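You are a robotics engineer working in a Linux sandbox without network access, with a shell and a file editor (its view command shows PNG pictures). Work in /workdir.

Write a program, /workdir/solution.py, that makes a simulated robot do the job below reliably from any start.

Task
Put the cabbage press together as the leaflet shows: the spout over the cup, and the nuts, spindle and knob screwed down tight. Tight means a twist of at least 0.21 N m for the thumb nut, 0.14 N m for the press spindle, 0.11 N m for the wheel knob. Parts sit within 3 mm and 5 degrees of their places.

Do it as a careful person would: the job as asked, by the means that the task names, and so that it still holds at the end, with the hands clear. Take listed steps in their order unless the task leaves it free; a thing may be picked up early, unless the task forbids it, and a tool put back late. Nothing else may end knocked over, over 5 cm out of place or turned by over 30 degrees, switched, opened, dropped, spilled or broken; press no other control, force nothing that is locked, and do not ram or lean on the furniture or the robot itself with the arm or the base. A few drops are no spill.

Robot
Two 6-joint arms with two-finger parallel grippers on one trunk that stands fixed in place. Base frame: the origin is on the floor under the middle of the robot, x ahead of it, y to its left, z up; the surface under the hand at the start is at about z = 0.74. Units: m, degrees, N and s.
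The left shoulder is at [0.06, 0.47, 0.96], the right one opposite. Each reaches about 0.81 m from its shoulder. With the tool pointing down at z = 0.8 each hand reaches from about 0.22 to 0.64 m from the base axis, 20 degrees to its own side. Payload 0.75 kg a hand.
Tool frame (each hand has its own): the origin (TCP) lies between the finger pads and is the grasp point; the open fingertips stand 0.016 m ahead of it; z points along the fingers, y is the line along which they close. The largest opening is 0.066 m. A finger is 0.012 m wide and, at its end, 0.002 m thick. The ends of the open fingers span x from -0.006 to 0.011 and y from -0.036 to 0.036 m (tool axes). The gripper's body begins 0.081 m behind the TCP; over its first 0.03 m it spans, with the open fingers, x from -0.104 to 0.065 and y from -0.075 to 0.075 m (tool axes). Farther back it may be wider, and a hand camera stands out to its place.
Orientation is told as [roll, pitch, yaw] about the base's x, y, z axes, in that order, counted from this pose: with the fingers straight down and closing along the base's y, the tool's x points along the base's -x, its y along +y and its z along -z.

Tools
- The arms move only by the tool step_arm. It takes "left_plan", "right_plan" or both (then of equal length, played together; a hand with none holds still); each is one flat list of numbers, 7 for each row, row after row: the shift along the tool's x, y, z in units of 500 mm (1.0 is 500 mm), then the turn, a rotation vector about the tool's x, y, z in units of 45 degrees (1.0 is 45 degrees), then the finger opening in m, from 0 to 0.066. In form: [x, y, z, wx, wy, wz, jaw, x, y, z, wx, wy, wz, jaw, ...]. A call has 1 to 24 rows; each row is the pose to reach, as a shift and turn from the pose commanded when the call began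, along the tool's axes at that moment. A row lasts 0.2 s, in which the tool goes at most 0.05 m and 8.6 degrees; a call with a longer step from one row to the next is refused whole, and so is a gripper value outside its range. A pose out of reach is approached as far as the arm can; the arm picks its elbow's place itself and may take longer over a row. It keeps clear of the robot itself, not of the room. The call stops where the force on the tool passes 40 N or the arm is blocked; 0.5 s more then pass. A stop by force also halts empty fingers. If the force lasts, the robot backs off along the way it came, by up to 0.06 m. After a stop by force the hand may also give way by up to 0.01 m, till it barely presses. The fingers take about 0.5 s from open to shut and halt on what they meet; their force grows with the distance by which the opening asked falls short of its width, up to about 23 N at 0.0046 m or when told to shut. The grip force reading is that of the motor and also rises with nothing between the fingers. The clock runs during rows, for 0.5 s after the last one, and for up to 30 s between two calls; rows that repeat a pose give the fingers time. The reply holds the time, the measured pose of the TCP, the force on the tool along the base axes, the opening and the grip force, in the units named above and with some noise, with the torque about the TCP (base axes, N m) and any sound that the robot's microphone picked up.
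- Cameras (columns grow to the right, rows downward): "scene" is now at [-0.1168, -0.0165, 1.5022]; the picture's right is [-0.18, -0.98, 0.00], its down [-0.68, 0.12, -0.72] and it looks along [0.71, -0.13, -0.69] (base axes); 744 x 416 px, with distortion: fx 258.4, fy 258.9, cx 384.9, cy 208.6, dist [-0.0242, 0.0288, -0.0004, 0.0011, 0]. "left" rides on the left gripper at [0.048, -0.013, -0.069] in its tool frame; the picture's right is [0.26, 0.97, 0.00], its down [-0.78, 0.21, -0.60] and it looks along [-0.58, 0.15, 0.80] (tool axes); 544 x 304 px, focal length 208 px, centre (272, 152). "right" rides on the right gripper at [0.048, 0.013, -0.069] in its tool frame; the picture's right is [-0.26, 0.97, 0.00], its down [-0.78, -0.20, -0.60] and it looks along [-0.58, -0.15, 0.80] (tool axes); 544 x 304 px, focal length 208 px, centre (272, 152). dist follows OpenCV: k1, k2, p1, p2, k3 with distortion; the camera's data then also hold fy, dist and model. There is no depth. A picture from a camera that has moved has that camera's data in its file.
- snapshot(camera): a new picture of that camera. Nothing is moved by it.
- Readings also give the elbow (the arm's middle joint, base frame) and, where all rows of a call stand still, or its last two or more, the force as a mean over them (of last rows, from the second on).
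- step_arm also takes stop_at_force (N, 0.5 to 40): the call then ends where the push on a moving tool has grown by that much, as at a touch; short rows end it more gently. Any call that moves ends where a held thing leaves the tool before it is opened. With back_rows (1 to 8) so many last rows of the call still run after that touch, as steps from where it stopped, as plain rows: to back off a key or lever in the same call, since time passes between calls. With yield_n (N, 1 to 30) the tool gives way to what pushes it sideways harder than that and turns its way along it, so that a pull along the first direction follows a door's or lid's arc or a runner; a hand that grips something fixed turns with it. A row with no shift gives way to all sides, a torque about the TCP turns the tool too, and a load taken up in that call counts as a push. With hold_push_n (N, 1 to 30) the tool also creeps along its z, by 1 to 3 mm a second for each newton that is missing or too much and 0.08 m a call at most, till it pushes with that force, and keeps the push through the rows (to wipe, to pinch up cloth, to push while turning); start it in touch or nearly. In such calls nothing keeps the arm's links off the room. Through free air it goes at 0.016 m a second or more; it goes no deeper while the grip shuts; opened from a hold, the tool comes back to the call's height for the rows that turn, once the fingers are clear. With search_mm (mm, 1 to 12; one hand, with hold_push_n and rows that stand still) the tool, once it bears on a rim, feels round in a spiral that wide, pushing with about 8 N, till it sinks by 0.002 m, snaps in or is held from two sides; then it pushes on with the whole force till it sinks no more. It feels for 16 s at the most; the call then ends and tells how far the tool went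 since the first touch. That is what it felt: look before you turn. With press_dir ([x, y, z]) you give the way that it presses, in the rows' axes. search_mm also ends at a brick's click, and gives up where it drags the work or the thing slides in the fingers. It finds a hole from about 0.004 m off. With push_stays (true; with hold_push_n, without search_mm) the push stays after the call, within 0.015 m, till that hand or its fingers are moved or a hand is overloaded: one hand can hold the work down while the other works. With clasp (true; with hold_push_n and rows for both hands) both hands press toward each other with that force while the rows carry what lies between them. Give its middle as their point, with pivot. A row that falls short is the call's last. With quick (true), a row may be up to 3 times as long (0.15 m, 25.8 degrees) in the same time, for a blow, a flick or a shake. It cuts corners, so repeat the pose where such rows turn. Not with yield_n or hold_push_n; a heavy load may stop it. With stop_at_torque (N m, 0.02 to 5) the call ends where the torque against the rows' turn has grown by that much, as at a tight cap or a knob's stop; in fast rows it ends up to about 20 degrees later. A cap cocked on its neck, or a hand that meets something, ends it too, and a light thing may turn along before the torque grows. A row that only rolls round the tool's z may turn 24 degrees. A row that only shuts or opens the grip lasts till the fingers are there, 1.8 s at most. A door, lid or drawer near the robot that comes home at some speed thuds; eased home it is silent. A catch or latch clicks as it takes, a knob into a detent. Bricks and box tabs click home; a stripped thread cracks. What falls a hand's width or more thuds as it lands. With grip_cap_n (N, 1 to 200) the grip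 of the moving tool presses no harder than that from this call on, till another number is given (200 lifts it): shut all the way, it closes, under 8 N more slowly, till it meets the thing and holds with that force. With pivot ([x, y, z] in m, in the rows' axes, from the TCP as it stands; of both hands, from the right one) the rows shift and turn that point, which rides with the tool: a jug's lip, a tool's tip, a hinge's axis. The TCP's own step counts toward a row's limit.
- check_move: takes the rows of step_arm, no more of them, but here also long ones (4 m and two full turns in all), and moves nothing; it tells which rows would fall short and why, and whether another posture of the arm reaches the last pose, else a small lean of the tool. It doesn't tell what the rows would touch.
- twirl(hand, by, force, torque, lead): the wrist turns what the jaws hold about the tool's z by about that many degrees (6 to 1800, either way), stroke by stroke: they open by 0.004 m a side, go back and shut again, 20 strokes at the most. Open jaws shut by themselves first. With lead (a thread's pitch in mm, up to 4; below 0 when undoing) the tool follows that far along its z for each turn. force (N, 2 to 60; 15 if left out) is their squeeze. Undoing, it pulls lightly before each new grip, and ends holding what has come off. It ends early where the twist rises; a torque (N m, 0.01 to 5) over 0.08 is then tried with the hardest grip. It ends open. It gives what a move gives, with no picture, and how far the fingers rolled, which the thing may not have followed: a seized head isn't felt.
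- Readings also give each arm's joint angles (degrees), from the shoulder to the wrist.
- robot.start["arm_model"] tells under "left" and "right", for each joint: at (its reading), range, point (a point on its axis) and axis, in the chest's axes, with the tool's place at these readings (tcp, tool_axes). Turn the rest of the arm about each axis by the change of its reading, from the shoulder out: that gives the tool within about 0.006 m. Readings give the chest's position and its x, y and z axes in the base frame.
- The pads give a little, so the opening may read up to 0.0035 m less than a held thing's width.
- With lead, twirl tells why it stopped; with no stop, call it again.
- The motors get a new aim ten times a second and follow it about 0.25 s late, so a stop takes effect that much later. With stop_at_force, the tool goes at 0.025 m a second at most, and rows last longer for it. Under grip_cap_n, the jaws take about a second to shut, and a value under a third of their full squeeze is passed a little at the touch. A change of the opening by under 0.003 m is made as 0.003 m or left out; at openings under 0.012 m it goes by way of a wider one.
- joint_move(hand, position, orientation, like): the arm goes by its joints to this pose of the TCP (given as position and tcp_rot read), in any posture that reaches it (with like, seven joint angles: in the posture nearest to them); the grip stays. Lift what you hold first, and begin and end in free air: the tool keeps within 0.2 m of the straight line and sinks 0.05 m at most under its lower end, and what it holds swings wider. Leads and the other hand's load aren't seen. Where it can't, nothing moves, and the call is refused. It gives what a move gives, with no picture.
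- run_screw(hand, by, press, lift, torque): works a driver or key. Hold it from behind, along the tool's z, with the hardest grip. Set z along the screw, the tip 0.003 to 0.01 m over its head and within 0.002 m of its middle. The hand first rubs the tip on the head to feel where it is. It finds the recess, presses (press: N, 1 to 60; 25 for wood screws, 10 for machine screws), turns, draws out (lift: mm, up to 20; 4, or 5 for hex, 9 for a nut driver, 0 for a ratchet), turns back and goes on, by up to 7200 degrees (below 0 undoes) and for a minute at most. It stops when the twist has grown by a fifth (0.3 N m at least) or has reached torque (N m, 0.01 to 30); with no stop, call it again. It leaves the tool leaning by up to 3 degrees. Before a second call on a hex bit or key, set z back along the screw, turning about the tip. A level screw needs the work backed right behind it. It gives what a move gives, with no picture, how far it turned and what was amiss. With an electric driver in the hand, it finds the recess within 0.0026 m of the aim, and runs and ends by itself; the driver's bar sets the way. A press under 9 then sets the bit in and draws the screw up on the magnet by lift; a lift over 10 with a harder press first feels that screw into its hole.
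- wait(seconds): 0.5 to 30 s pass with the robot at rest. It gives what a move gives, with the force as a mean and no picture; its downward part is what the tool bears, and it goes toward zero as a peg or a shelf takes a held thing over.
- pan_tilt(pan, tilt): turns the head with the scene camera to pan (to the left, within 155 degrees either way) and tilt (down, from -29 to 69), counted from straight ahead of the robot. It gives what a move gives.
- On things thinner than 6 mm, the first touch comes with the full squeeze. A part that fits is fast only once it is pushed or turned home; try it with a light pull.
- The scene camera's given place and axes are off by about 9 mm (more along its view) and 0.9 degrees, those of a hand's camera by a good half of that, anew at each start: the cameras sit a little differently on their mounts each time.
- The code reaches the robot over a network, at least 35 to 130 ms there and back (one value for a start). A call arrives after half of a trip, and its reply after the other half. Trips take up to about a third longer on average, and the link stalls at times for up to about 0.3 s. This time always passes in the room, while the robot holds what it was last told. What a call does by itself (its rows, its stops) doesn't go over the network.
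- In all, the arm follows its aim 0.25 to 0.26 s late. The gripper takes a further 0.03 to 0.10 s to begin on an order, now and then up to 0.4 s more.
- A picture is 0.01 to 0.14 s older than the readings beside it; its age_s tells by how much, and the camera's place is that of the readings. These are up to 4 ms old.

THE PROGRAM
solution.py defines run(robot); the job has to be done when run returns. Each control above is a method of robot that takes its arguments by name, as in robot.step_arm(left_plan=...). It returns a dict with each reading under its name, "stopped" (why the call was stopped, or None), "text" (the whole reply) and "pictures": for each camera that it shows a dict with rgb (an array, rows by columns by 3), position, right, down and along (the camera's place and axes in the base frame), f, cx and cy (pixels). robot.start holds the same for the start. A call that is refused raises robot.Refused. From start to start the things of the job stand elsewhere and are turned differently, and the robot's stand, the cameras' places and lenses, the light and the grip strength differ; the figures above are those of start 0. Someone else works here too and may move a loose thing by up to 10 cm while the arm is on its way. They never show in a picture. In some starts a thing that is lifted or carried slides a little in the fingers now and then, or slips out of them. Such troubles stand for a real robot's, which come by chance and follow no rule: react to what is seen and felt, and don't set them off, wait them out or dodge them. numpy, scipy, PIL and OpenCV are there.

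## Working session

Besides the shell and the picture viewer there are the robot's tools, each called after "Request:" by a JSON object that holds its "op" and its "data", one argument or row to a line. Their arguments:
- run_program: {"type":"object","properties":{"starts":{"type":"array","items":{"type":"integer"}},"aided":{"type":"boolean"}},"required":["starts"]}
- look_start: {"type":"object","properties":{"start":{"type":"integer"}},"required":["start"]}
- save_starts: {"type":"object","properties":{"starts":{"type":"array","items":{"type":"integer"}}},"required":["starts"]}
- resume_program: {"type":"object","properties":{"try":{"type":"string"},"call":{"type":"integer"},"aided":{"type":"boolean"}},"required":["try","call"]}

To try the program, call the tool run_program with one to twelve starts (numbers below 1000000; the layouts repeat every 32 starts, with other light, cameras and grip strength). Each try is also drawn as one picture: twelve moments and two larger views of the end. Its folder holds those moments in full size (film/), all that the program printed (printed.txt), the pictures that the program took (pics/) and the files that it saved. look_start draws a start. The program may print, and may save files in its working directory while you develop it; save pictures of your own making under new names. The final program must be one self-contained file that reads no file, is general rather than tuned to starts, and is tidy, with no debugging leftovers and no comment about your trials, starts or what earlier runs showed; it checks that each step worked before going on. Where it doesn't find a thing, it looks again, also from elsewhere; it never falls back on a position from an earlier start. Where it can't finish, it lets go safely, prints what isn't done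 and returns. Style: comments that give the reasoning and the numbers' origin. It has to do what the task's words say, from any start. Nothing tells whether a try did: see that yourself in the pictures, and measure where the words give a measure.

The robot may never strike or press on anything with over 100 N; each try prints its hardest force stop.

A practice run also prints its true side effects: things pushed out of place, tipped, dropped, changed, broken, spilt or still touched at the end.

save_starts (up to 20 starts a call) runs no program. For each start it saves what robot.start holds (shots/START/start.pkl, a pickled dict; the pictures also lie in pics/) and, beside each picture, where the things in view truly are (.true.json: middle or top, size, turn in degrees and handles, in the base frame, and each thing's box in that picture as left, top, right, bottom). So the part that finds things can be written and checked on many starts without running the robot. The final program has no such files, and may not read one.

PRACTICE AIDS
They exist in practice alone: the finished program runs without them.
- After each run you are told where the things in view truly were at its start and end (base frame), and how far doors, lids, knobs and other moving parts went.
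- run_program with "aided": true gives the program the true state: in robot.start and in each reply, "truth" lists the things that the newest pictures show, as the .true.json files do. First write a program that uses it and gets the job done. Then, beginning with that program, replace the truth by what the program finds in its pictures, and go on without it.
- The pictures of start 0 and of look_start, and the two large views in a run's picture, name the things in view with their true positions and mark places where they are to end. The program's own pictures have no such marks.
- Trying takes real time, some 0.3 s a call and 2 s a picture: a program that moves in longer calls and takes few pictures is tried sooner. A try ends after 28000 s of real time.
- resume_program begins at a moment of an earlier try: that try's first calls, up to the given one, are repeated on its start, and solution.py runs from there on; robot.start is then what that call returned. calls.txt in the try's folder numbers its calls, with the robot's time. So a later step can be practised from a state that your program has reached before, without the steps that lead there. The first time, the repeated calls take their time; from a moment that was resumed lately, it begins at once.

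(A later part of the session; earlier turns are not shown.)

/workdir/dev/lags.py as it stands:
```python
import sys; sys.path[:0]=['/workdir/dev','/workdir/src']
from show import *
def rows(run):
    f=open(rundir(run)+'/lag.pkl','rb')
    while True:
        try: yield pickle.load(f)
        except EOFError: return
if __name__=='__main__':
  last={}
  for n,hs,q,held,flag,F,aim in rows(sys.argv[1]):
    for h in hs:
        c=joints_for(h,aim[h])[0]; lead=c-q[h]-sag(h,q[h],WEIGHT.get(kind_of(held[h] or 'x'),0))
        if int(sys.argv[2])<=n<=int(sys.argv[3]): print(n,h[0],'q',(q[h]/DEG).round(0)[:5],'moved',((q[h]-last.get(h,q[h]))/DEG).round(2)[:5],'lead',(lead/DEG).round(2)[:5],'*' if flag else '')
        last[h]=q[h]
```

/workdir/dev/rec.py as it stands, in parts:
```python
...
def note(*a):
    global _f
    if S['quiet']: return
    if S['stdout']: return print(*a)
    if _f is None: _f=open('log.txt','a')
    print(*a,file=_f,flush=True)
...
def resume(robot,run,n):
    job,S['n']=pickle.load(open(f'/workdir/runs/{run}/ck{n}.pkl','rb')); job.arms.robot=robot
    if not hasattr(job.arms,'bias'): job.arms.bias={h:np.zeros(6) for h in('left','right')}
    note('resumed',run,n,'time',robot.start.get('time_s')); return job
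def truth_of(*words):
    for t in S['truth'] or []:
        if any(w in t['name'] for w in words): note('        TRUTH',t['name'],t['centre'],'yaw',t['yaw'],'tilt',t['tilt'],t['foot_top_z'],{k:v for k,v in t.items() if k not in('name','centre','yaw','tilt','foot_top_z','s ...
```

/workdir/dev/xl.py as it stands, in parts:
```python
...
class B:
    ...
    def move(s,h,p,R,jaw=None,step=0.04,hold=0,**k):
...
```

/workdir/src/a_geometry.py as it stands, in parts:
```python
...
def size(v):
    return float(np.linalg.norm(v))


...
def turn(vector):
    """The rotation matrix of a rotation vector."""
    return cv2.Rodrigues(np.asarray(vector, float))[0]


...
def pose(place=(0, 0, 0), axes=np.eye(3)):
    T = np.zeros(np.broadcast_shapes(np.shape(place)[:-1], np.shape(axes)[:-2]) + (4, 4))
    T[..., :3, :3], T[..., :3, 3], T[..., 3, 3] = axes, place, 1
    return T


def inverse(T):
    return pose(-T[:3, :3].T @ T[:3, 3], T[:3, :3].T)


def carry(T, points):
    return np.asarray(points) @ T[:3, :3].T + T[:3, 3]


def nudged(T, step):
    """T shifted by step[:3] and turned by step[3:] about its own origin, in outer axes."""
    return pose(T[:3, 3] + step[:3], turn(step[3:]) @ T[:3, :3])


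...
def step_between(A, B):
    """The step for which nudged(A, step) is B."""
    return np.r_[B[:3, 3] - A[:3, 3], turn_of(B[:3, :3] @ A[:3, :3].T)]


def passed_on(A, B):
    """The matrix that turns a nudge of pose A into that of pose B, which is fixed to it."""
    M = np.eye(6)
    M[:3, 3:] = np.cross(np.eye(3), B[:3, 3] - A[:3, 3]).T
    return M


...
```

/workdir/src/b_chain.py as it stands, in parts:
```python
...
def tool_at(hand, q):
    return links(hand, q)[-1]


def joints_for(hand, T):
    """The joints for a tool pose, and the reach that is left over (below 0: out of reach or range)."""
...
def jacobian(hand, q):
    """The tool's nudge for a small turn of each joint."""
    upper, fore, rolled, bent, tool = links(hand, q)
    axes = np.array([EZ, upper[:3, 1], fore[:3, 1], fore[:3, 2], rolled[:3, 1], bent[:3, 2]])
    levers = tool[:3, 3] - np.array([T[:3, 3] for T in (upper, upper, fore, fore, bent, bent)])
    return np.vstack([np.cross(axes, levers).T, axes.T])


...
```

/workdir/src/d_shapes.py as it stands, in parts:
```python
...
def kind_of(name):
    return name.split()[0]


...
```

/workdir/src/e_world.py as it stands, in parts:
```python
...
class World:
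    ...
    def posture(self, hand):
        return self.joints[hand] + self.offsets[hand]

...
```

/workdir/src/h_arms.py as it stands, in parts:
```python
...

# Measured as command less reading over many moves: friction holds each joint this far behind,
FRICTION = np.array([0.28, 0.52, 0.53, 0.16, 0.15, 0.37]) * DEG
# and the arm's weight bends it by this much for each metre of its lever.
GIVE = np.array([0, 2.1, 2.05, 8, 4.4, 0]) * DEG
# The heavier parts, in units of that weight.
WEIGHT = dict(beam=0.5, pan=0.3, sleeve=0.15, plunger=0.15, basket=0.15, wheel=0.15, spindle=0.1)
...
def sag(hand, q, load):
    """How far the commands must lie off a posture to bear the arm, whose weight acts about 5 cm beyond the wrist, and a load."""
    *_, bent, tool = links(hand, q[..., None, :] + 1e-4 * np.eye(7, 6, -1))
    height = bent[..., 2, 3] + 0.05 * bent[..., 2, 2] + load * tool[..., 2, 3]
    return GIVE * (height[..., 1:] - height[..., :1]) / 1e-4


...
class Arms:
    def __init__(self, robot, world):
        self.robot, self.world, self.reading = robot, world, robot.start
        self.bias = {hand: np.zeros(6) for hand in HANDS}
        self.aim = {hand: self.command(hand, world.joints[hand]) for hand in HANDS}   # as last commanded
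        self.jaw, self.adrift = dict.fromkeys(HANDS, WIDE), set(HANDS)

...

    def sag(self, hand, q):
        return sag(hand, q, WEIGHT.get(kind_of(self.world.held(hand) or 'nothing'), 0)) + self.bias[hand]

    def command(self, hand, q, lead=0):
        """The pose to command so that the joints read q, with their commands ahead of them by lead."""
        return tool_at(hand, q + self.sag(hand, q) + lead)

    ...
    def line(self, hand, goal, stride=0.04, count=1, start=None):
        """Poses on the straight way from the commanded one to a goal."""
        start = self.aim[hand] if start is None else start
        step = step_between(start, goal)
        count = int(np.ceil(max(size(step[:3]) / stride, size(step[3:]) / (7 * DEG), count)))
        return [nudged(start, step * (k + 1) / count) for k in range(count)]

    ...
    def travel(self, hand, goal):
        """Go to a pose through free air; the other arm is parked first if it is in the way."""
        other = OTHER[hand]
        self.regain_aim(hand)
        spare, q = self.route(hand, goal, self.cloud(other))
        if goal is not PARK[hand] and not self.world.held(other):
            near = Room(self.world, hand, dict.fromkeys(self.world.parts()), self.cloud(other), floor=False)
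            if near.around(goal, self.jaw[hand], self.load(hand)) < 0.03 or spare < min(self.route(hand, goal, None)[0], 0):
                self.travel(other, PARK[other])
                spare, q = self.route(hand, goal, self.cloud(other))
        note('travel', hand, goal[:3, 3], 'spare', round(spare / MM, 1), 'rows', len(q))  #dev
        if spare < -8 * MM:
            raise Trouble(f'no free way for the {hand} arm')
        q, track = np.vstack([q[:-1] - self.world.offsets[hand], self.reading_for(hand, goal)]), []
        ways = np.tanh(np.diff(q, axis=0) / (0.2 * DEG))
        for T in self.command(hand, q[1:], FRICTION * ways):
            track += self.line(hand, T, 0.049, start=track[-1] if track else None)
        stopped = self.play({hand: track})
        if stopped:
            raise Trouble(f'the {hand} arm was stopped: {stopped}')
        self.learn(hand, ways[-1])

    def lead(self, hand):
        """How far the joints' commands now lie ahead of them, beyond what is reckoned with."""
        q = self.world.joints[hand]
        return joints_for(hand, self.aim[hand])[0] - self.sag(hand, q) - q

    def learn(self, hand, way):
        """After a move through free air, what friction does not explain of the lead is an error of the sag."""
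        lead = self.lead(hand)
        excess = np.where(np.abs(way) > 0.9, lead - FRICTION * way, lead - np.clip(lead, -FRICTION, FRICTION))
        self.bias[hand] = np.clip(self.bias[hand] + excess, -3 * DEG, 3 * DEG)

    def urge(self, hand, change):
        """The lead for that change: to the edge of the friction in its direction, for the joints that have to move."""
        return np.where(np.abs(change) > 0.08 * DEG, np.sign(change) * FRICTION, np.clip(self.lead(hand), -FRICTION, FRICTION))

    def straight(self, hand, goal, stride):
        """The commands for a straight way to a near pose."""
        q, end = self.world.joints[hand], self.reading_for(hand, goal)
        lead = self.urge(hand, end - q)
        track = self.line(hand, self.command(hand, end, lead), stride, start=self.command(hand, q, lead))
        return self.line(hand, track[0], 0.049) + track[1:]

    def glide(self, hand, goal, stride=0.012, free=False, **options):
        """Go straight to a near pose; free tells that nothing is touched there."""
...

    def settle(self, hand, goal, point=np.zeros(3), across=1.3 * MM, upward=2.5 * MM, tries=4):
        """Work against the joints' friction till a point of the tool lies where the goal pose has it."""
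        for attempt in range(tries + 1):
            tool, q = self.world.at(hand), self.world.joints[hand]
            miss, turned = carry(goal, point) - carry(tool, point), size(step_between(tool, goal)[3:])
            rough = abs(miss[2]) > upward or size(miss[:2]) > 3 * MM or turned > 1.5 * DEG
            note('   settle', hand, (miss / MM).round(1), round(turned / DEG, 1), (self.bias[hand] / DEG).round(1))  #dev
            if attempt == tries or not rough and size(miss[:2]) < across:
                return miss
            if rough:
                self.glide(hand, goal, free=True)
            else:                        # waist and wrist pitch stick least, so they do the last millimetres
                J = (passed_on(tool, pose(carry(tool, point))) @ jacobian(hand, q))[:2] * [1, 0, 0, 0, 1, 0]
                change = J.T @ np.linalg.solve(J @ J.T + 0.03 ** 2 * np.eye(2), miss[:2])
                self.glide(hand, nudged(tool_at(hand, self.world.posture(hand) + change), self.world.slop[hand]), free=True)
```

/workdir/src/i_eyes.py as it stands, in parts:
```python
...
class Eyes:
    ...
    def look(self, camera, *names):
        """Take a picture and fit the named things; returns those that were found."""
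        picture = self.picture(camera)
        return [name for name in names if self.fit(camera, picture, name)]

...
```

View /workdir/v/a.png

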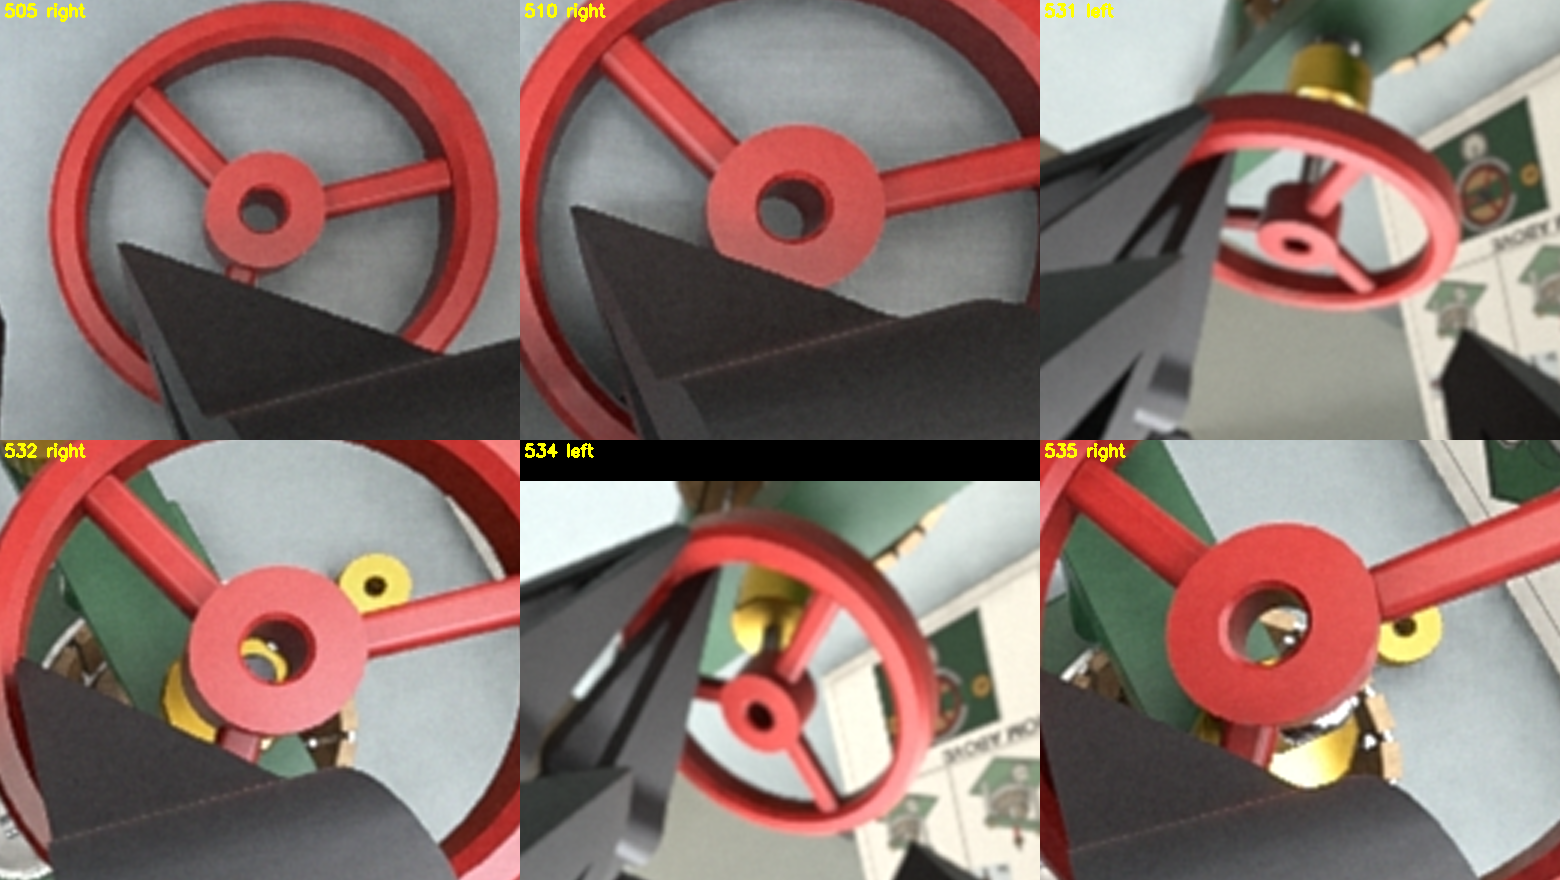

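```bash
cd /workdir; python - <<'E'
p='src/h_arms.py'; s=open(p).read()
s=s.replace('''        """The lead for that change: to the edge of the friction in its direction, for the joints that have to move."""
        return np.where(np.abs(change) > 0.08 * DEG, np.sign(change) * FRICTION, np.clip(self.lead(hand), -FRICTION, FRICTION))
''','''        """The lead for that change. Joints that are to stay get little, so that their friction holds them."""
        return np.where(np.abs(change) > 0.05 * DEG, np.sign(change) * FRICTION, np.clip(self.lead(hand), -0.4 * FRICTION, 0.4 * FRICTION))
''')
a=s.index("    def settle(self")
s=s[:a]+'''    def inch(self, hand, point, shift, joints):
        """The tool pose that shifts a point of the tool about that far with only some of the joints."""
        tool, q = self.world.at(hand), self.world.posture(hand)
        J = (passed_on(tool, pose(carry(tool, point))) @ jacobian(hand, q))[:3] * joints
        return nudged(tool_at(hand, q + J.T @ np.linalg.solve(J @ J.T + 0.02 ** 2 * np.eye(3), shift)), self.world.slop[hand])

    def dip(self, hand, point, depth, **options):
        """Lower the tool by the shoulder alone. At the press's height that is straight down, and no other joint comes unstuck."""
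        return self.glide(hand, self.inch(hand, point, -depth * EZ, [0, 1, 0, 0, 0, 0]), 0.004, **options)

    def settle(self, hand, goal, point=np.zeros(3), across=1.3 * MM, upward=2.5 * MM, tries=4):
        """Work against the joints' friction till a point of the tool lies where the goal pose has it."""
        for attempt in range(tries + 1):
            tool = self.world.at(hand)
            miss, turned = carry(goal, point) - carry(tool, point), size(step_between(tool, goal)[3:])
            note('   settle', hand, (miss / MM).round(1), round(turned / DEG, 1), (self.bias[hand] / DEG).round(1))  #dev
            if attempt == tries or size(miss[:2]) < across and abs(miss[2]) < upward and turned < 1.5 * DEG:
                return miss
            if abs(miss[2]) > 6 * MM or size(miss[:2]) > 3 * MM or turned > 1.5 * DEG:
                self.glide(hand, goal, free=True)
            else:                        # the elbow sticks most, so the last millimetres are done without it
                self.glide(hand, self.inch(hand, point, miss, [1, 1, 0, 0, 1, 0]), free=True)
'''
open(p,'w').write(s)
E
cat > solution.py <<'E'
import sys; sys.path.insert(0,'/workdir/dev')
from exp import *
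def run(robot):
    j=resume(robot,'045_start7',532); w=j.world; a=j.arms; name='wheel'; h='right'; e=j.eyes
    def off(tag):
        T=inverse(w.at('spindle'))@w.at(name); d=(w.at(name)[:3,3]-carry(w.at('spindle'),[0,0,.082]))/MM; note('  OFF',tag,d.round(1),'lean',(w.at(name)[:2,2]/DEG).round(1)); return d
    def G(dx,dy,z):
        R=w.at(name)[:3,:3]; R=turn(np.cross(R[:,2],EZ))@R
        return pose(carry(w.at('spindle'),[0,0,.082])+np.array([dx,dy,z])*MM,R)@inverse(w.poses[name])
    for dx,dy in((0,0),(0,0),(1,0),(0,-1),(-1.5,0),(0,1.5),(2,0),(0,-2.5),(3,0)):
        for c in HANDS: e.look(c,name,'spindle')
        a.settle(h,G(dx,dy,4),w.poses[name][:3,3],across=.6*MM,upward=2*MM,tries=5); d=off(f'above {dx} {dy}')
        a.dip(h,w.poses[name][:3,3],(d[2]+6)*MM); off('dipped'); e.look(h,name); off('seen'); truth_of('hand wheel')
        a.dip(h,w.poses[name][:3,3],-12*MM)
E
```

```text
(no output)
```

Request:
{"op": "resume_program", "data": {
  "try": "045_start7",
  "call": 532,
  "aided": true
}}

```text
start 7: the program ran to its end; ended at 872 s after 72 calls; force stops 0; side effects: cp wheel is still touched; picture: runs/046_start7/film.png
truly, at the start (base frame, m): juice cup middle [0.356, 0.288, 0.753], turned 63.0 degrees; juice pan middle [0.335, 0.474, 0.755], turned -17.0 degrees; slatted press basket middle [0.497, 0.325, 0.771], turned 174.0 degrees; press plunger middle [0.276, -0.071, 0.772], turned -90.0 degrees; column sleeve middle [0.506, -0.073, 0.812], turned -83.0 degrees; column sleeve middle [0.513, -0.128, 0.812], turned -83.0 degrees; cross beam middle [0.367, -0.142, 0.748], turned -93.0 degrees; hand wheel middle [0.269, -0.186, 0.747], turned -107.0 degrees; thumb nut middle [0.559, 0.132, 0.747], turned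 41.0 degrees; thumb nut middle [0.244, 0.024, 0.747], turned -93.0 degrees; press spindle middle [0.593, -0.195, 0.753], turned 23.0 degrees; wheel knob middle [0.266, 0.339, 0.751], turned 47.0 degrees; press base middle [0.419, 0.11, 0.823], turned -90.0 degrees; peg board middle [0.514, -0.133, 0.758], turned -83.0 degrees; press leaflet middle [0.706, 0.134, 0.873], turned -91.0 degrees; red dip pot middle [0.52, 0.57, 0.762], turned -90.0 degrees
truly, at the end (base frame, m): juice cup middle [0.368, 0.11, 0.767], turned 45.0 degrees; juice pan middle [0.435, 0.11, 0.795], turned -90.0 degrees; slatted press basket middle [0.445, 0.11, 0.821], turned 91.0 degrees; press plunger middle [0.446, 0.108, 0.827], turned -60.0 degrees; column sleeve middle [0.445, 0.195, 0.814], turned -147.0 degrees; column sleeve middle [0.445, 0.025, 0.814], turned -45.0 degrees; cross beam middle [0.445, 0.11, 0.883], turned -90.0 degrees; hand wheel middle [0.449, 0.109, 0.95], turned 106.0 degrees; thumb nut middle [0.559, 0.132, 0.747], turned 41.0 degrees; thumb nut middle [0.445, 0.195, 0.898], turned -150.0 degrees; press spindle middle [0.445, 0.11, 0.902], turned 35.0 degrees; wheel knob middle [0.266, 0.339, 0.751], turned 47.0 degrees; press base middle [0.419, 0.11, 0.823], turned -90.0 degrees; press leaflet middle [0.706, 0.134, 0.873], turned -91.0 degrees; peg board middle [0.511, -0.132, 0.758], turned -82.0 degrees
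```

```bash
cd /workdir; grep -E "OFF|TRUTH|STOP" runs/046*/log.txt | tr -s ' ' | cut -c1-110; grep -c settle runs/046*/log.txt;  cat runs/046*/printed.txt | tail -3
```

```text
 OFF above 0 0 [ 0.2 -0.3 3.9] lean [0.1 0.2]
 OFF dipped [ 0.6 0.3 -1.1] lean [0.2 0.3]
 OFF seen [ 0.6 0.2 -1.1] lean [0.1 0.3]
 TRUTH hand wheel [0.446, 0.109, 0.95] yaw 105.0 tilt 0 [0.942, 0.957] 
 OFF above 0 0 [0.3 0.5 5.1] lean [-0.1 -0.3]
 OFF dipped [ 0.7 0.6 -2.1] lean [ 0. -0.1]
 OFF seen [ 0.7 0.6 -2.1] lean [-0. -0.1]
 TRUTH hand wheel [0.446, 0.11, 0.949] yaw 105.0 tilt 0 [0.942, 0.956] 
 OFF above 1 0 [1.3 0.5 3. ] lean [-0.6 -0.5]
 OFF dipped [ 1.2 0.2 -1.9] lean [-0.3 -0.1]
 OFF seen [ 1.2 0.2 -1.9] lean [-0.3 -0.1]
 TRUTH hand wheel [0.446, 0.109, 0.948] yaw 105.0 tilt 0 [0.941, 0.956] 
 OFF above 0 -1 [ 1.8 -1.2 5. ] lean [-0.8 -0.4]
 OFF dipped [ 1.1 -1.2 4.1] lean [-0.8 -0.3]
 OFF seen [ 1.1 -1.2 4.1] lean [-0.8 -0.3]
 TRUTH hand wheel [0.446, 0.107, 0.954] yaw 105.0 tilt 1 [0.946, 0.961] 
 OFF above -1.5 0 [-1.9 0.1 3.4] lean [-0.1 -0.1]
 OFF dipped [-1. 0.4 -2.1] lean [0.1 0.2]
 OFF seen [-1. 0.4 -2.1] lean [0. 0.2]
 TRUTH hand wheel [0.444, 0.11, 0.948] yaw 105.0 tilt 0 [0.941, 0.955] 
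 OFF above 0 1.5 [0.1 1. 2.3] lean [0.4 0.5]
 OFF dipped [ 0.1 1.3 -7.1] lean [0.8 1. ]
 OFF seen [ 0.1 1.3 -7.1] lean [0.7 1. ]
 TRUTH hand wheel [0.446, 0.11, 0.943] yaw 106.0 tilt 1 [0.935, 0.951] 
 OFF above 2 0 [ 1.9 -1.2 4.8] lean [-0.3 0.6]
 OFF dipped [ 2.8 -0. 5.1] lean [-0.5 0.2]
 OFF seen [ 2.7 -0. 5.1] lean [-0.5 0.2]
 TRUTH hand wheel [0.448, 0.109, 0.955] yaw 105.0 tilt 0 [0.948, 0.962] 
 OFF above 0 -2.5 [-0.8 -2.3 5.4] lean [0.1 0.1]
 OFF dipped [ 0.3 -0.9 5.6] lean [-0.2 -0.3]
 OFF seen [ 0.3 -0.9 5.6] lean [-0.2 -0.3]
 TRUTH hand wheel [0.446, 0.108, 0.956] yaw 106.0 tilt 1 [0.948, 0.963] 
 OFF above 3 0 [3. 0.3 3.6] lean [-0. -0.]
 OFF dipped [ 3.4 0.5 -1.1] lean [0.2 0.2]
 OFF seen [ 3.4 0.5 -1.1] lean [0.2 0.2]
 TRUTH hand wheel [0.449, 0.109, 0.95] yaw 106.0 tilt 1 [0.942, 0.957] 
36
```

```bash
cd /workdir; export OMP_NUM_THREADS=1 OPENBLAS_NUM_THREADS=1; cat > dev/fric.py <<'E'
import sys,glob; sys.path[:0]=['/workdir/dev','/workdir/src']
from lags import *
D=[]
for run in sys.argv[1:]:
  for d in sorted(glob.glob(f'/workdir/runs/{run}*')):
    last={}; lastc={}; ok={}
    try: R=list(rows(d.split('/')[-1]))
    except FileNotFoundError: continue
    for n,hs,q,held,flag,F,aim in R:
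        for h in hs:
            c=joints_for(h,aim[h])[0]
            if h in last and not flag:
                mv=q[h]-last[h]
                if np.abs(mv).max()<12*DEG and F[h][2]<7: D.append((h,q[h],mv,c-q[h],sag(h,q[h],WEIGHT.get(kind_of(held[h] or 'x'),0)),d))
            last[h]=q[h]
W,H=330,260; M=np.full((2*H,5*W,3),255,np.uint8)
for r,h in enumerate(HANDS):
  for j in range(5):
    im=M[r*H:r*H+H,j*W:j*W+W]; cv2.line(im,(0,H//2),(W,H//2),(0,0,0)); cv2.line(im,(W//2,0),(W//2,H),(0,0,0)); cv2.rectangle(im,(0,0),(W-1,H-1),(0,0,0))
    for g in(-2,-1,1,2): cv2.line(im,(0,H//2-g*45),(W,H//2-g*45),(210,210,210))
    X=[];Y=[]
    for hh,q,mv,lag,s,d in D:
        if hh==h and abs(mv[j])>.4*DEG:
            cv2.circle(im,(int(W/2+s[j]/DEG*100),int(H/2-(lag[j]-s[j])/DEG*45)),2,(0,0,255) if mv[j]>0 else (255,0,0),-1)
            X.append([1,s[j]/DEG,np.sign(mv[j]),np.sign(mv[j])*abs(s[j])/DEG]); Y.append((lag[j]-s[j])/DEG)
    X=np.array(X);Y=np.array(Y); wt=np.ones(len(Y))
    for _ in range(10): b=np.linalg.solve((X.T*wt)@X+.05*np.eye(4),(X.T*wt)@Y); wt=1/(1+((Y-X@b)/.3)**2)
    print(h,j,len(Y),b.round(2),np.median(np.abs(Y-X@b)).round(2))
cv2.imwrite('/workdir/v/a.png',M)
E
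python dev/fric.py 02[5-9] 03 04[2-6]
```

```text
left 0 89 [0.02 0.   0.3  0.  ] 0.08
left 1 156 [0.05 0.11 0.13 0.51] 0.09
left 2 219 [-0.01 -0.    0.14  0.53] 0.1
left 3 121 [-0.02 -0.04  0.1   0.39] 0.11
left 4 259 [0.05 0.69 0.12 0.32] 0.13
right 0 93 [0.   0.   0.28 0.  ] 0.08
right 1 153 [0.08 0.14 0.05 0.63] 0.1
right 2 189 [-0.53 -0.84  0.78 -0.38] 0.14
right 3 103 [ 0.02  0.13  0.19 -0.03] 0.18
right 4 246 [ 0.05  0.36  0.15 -0.48] 0.14
```

View /workdir/v/a.png

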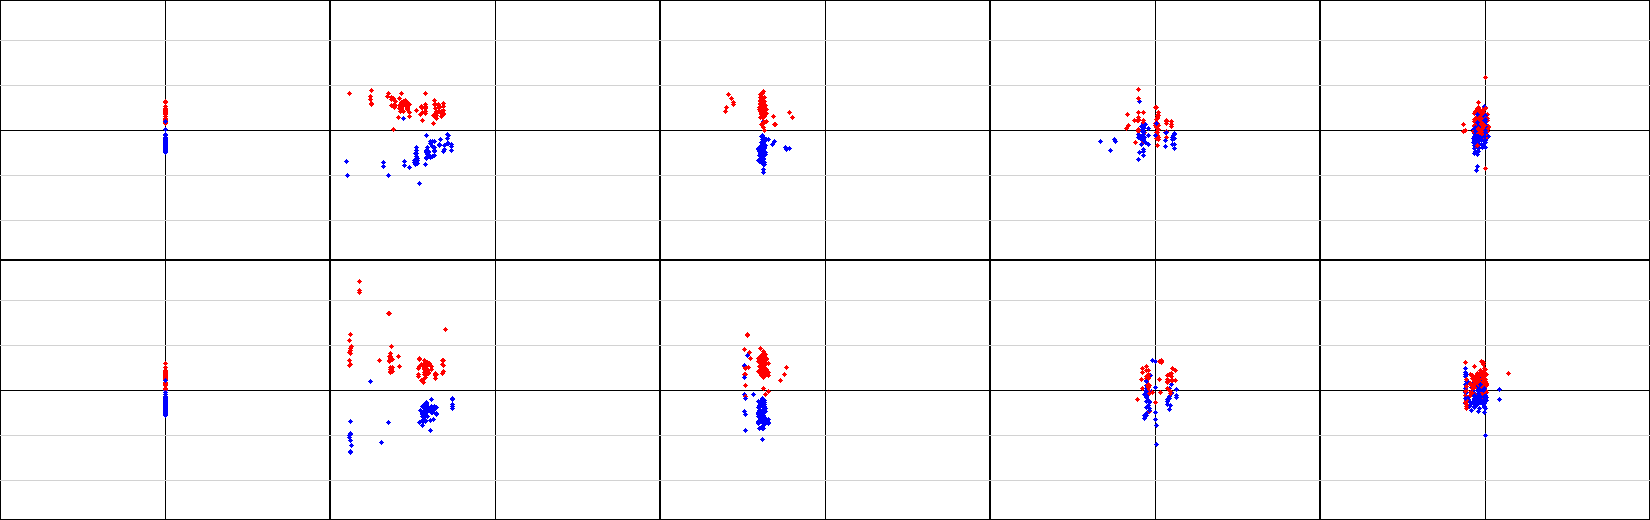

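```bash
cd /workdir; python - <<'E'
p='src/h_arms.py'; s=open(p).read()
s=s.replace('''# Measured as command less reading over many moves: friction holds each joint this far behind,
FRICTION = np.array([0.28, 0.52, 0.53, 0.16, 0.15, 0.37]) * DEG
# and the arm's weight bends it by this much for each metre of its lever.
GIVE = np.array([0, 2.1, 2.05, 8, 4.4, 0]) * DEG
''','''# Measured as command less reading over many moves: the arm's weight bends each joint by this much
# for each metre of its lever, and friction holds it behind by a fixed angle and a share of that bend.
GIVE = np.array([0, 2.2, 2.05, 8, 6, 0]) * DEG
FRICTION, LOADED_FRICTION = np.array([0.29, 0.11, 0.14, 0.12, 0.12, 0.5]) * DEG, 0.55
''')
s=s.replace('''        self.bias = {hand: np.zeros(6) for hand in HANDS}
''','''        self.bias, self.roughness = ({hand: np.full(6, first) for hand in HANDS} for first in (0.0, 1.0))
''')
s=s.replace('''    def sag(self, hand, q):
        return sag(hand, q, WEIGHT.get(kind_of(self.world.held(hand) or 'nothing'), 0)) + self.bias[hand]
''','''    def sag(self, hand, q):
        return sag(hand, q, WEIGHT.get(kind_of(self.world.held(hand) or 'nothing'), 0)) + self.bias[hand]

    def friction(self, hand, q):
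        return self.roughness[hand] * (FRICTION + LOADED_FRICTION * np.abs(self.sag(hand, q) - self.bias[hand]))
''')
s=s.replace("self.command(hand, q[1:], FRICTION * ways)","self.command(hand, q[1:], self.friction(hand, q[1:]) * ways)")
a=s.index("    def learn(self"); b=s.index("    def straight(self")
s=s[:a]+'''    def learn(self, hand, way):
        """After a move through free air, the lead that was not foreseen corrects the sag and the friction."""
        lead, friction = self.lead(hand), self.friction(hand, self.world.joints[hand])
        way = np.where(np.abs(way) > 0.9, np.sign(way), np.sign(lead) * (np.abs(lead) > friction))
        excess = np.abs(way) * lead - way * friction
        self.bias[hand] = np.clip(self.bias[hand] + 0.55 * excess, -2 * DEG, 2 * DEG)
        self.roughness[hand] = np.clip(self.roughness[hand] * (1 + 0.2 * np.clip(way * excess / friction, -1, 1)), 0.6, 1.8)

    def urge(self, hand, change):
        """The lead for that change. Joints that are to stay get little, so that their friction holds them."""
        friction = self.friction(hand, self.world.joints[hand])
        return np.where(np.abs(change) > 0.05 * DEG, np.sign(change) * friction, np.clip(self.lead(hand), -0.4 * friction, 0.4 * friction))

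'''+s[b:]
s=s.replace("(self.bias[hand] / DEG).round(1))  #dev","(self.bias[hand] / DEG).round(1)[:5], self.roughness[hand].round(1)[:5])  #dev")
open(p,'w').write(s)
p='dev/rec.py'; s=open(p).read()
s=s.replace("    if not hasattr(job.arms,'bias'): job.arms.bias={h:np.zeros(6) for h in('left','right')}\n","    if not hasattr(job.arms,'roughness'): job.arms.bias={h:np.zeros(6) for h in('left','right')}; job.arms.roughness={h:np.ones(6) for h in('left','right')}\n")
open(p,'w').write(s)
E
sed -i 's/(d\[2\]+6)/(d[2]+5)/; s/a.dip(h,w.poses\[name\]\[:3,3\],-12\*MM)/a.dip(h,w.poses[name][:3,3],-11*MM)/' solution.py
```

```text
(no output)
```

Request:
{"op": "resume_program", "data": {
  "try": "045_start7",
  "call": 532,
  "aided": true
}}

```text
start 7: the program ran to its end; ended at 887 s after 90 calls; force stops 0; side effects: cp wheel is still touched; picture: runs/047_start7/film.png
truly, at the start (base frame, m): juice cup middle [0.356, 0.288, 0.753], turned 63.0 degrees; juice pan middle [0.335, 0.474, 0.755], turned -17.0 degrees; slatted press basket middle [0.497, 0.325, 0.771], turned 174.0 degrees; press plunger middle [0.276, -0.071, 0.772], turned -90.0 degrees; column sleeve middle [0.506, -0.073, 0.812], turned -83.0 degrees; column sleeve middle [0.513, -0.128, 0.812], turned -83.0 degrees; cross beam middle [0.367, -0.142, 0.748], turned -93.0 degrees; hand wheel middle [0.269, -0.186, 0.747], turned -107.0 degrees; thumb nut middle [0.559, 0.132, 0.747], turned 41.0 degrees; thumb nut middle [0.244, 0.024, 0.747], turned -93.0 degrees; press spindle middle [0.593, -0.195, 0.753], turned 23.0 degrees; wheel knob middle [0.266, 0.339, 0.751], turned 47.0 degrees; press base middle [0.419, 0.11, 0.823], turned -90.0 degrees; peg board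 middle [0.514, -0.133, 0.758], turned -83.0 degrees; press leaflet middle [0.706, 0.134, 0.873], turned -91.0 degrees; red dip pot middle [0.52, 0.57, 0.762], turned -90.0 degrees
truly, at the end (base frame, m): juice cup middle [0.368, 0.11, 0.767], turned 45.0 degrees; juice pan middle [0.435, 0.11, 0.795], turned -90.0 degrees; slatted press basket middle [0.445, 0.11, 0.821], turned 91.0 degrees; press plunger middle [0.446, 0.108, 0.827], turned -60.0 degrees; column sleeve middle [0.445, 0.195, 0.814], turned -147.0 degrees; column sleeve middle [0.445, 0.025, 0.814], turned -45.0 degrees; cross beam middle [0.446, 0.11, 0.883], turned -90.0 degrees; hand wheel middle [0.449, 0.108, 0.956], turned 105.0 degrees; thumb nut middle [0.559, 0.132, 0.747], turned 41.0 degrees; thumb nut middle [0.445, 0.195, 0.898], turned -150.0 degrees; press spindle middle [0.446, 0.11, 0.902], turned 35.0 degrees; wheel knob middle [0.266, 0.339, 0.751], turned 47.0 degrees; press base middle [0.419, 0.11, 0.823], turned -90.0 degrees; press leaflet middle [0.706, 0.134, 0.873], turned -91.0 degrees; peg board middle [0.511, -0.132, 0.758], turned -82.0 degrees
```

```bash
cd /workdir; grep -E "OFF|TRUTH|STOP" runs/047*/log.txt | tr -s ' ' | cut -c1-110; grep settle runs/047*/log.txt | tr -s ' ' | tail -14;  cat runs/047*/printed.txt | tail -3
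```

```text
 OFF above 0 0 [-0.4 -0.4 3.6] lean [0.1 0.3]
 OFF dipped [-0.4 -0.8 -2.2] lean [0.1 0.7]
 OFF seen [-0.4 -0.8 -2.2] lean [0.1 0.7]
 TRUTH hand wheel [0.445, 0.108, 0.949] yaw 105.0 tilt 1 [0.941, 0.956] 
 OFF above 0 0 [1.5 0.3 6.1] lean [-0.4 0.1]
 OFF dipped [ 2.2 -0.5 -0.8] lean [-0.2 0.3]
 OFF seen [ 2.2 -0.5 -0.8] lean [-0.2 0.3]
 TRUTH hand wheel [0.447, 0.109, 0.949] yaw 105.0 tilt 0 [0.942, 0.957] 
 OFF above 1 0 [ 0.9 -0.8 1. ] lean [-0.6 0.1]
 OFF dipped [-0. -0. -7.7] lean [-0.1 0.8]
 OFF seen [-0. -0. -7.7] lean [-0.2 0.7]
 TRUTH hand wheel [0.445, 0.109, 0.943] yaw 105.0 tilt 1 [0.935, 0.95] 
 OFF above 0 -1 [-0.2 -1.2 4.1] lean [-0.5 0. ]
 OFF dipped [ 0.2 -0.3 -2.2] lean [-0.4 0.1]
 OFF seen [ 0.2 -0.3 -2.2] lean [-0.5 0.1]
 TRUTH hand wheel [0.446, 0.109, 0.948] yaw 105.0 tilt 1 [0.941, 0.956] 
 OFF above -1.5 0 [ 0.1 -0. 4.6] lean [-1.1 -0.2]
 OFF dipped [ 0.3 -0.3 -5.8] lean [-0.6 0.4]
 OFF seen [ 0.3 -0.3 -5.8] lean [-0.7 0.4]
 TRUTH hand wheel [0.446, 0.109, 0.945] yaw 105.0 tilt 1 [0.937, 0.952] 
 OFF above 0 1.5 [-0.9 1.5 3. ] lean [0.5 0. ]
 OFF dipped [ 0. 1.6 -6.5] lean [0.8 0.7]
 OFF seen [ 0. 1.6 -6.5] lean [0.8 0.7]
 TRUTH hand wheel [0.445, 0.111, 0.944] yaw 105.0 tilt 1 [0.936, 0.951] 
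 OFF above 2 0 [ 1.7 -0.9 3.4] lean [0.8 0.2]
 OFF dipped [ 1.6 0.3 -1.6] lean [1. 0.2]
 OFF seen [ 1.6 0.3 -1.6] lean [1. 0.2]
 TRUTH hand wheel [0.447, 0.109, 0.949] yaw 105.0 tilt 1 [0.941, 0.956] 
 OFF above 0 -2.5 [ 1.1 -0.9 4.3] lean [-0.1 -0.1]
 OFF dipped [ 1.9 -0.9 -1. ] lean [-0.4 0.3]
 OFF seen [ 1.9 -0.9 -1. ] lean [-0.4 0.3]
 TRUTH hand wheel [0.447, 0.108, 0.95] yaw 105.0 tilt 1 [0.942, 0.958] 
 OFF above 3 0 [ 3.5 -0.2 1.3] lean [ 0.1 -0.4]
 OFF dipped [ 4.6 0.2 -0.9] lean [ 0. -0.1]
 OFF seen [ 4.6 0.2 -0.9] lean [-0. -0.1]
 TRUTH hand wheel [0.45, 0.109, 0.95] yaw 105.0 tilt 1 [0.942, 0.958] 
 settle right [-1.3 0.6 -2.3] 0.7 [ 0. -0. -0. -0.1 0.1] [1.3 1. 0.6 1.3 0.6]
 settle right [0.3 0.9 0.6] 0.8 [ 0. 0.1 -0. -0.1 0.1] [1.3 1. 0.6 1.3 0.6]
 settle right [-0.2 -2.1 -2.4] 0.6 [ 0. 0.1 -0. -0.1 0.1] [1.3 1. 0.6 1.3 0.6]
 settle right [-1.1 0.4 -1.3] 1.0 [ 0. 0.1 -0. -0.1 0.2] [1.3 1.1 0.6 1.3 0.7]
 settle right [1.4 0.3 1.6] 1.3 [ 0. 0.3 -0.6 -0.1 0.4] [1.3 1.1 0.6 1.3 0.9]
 settle right [-2. 0.3 -5.4] 0.8 [ 0. 0.5 -0.6 -0.1 0.6] [1.3 1. 0.6 1.3 0.7]
 settle right [1.5 0. 3.4] 1.5 [ 0. 0.3 -0.6 -0.1 0.4] [1.3 1. 0.6 1.3 0.6]
 settle right [-1.1 -1.6 -0.3] 0.2 [ 0. 0.1 -0.1 -0.1 0.2] [1.3 1.1 0.7 1.3 0.7]
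 settle right [ 1.8 1.1 -6. ] 1.1 [ 0. 0.1 -0.1 -0.1 0.2] [1.3 1.1 0.7 1.3 0.7]
 settle right [ 0.1 1.3 -0.1] 0.6 [ 0.1 0.3 -0.6 -0.4 0.4] [1.2 1.2 0.9 1.1 0.9]
 settle right [1. 0.2 4. ] 0.4 [ 0.1 0.3 -0.6 -0.4 0.4] [1.2 1.2 0.9 1.1 0.9]
 settle right [ 0.7 -1.7 -3.8] 1.0 [ 0.1 0.4 -0.6 -0.4 0.6] [1.2 1.1 0.9 1.1 0.7]
 settle right [ 0.8 -0.1 0.4] 0.3 [ 0.1 0.5 -0.6 -0.3 0.6] [1.3 1.1 0.9 1.2 0.7]
 settle right [-0.5 0.2 2.7] 0.6 [ 0.1 0.5 -0.6 -0.3 0.7] [1.3 1.1 0.9 1.2 0.6]
```

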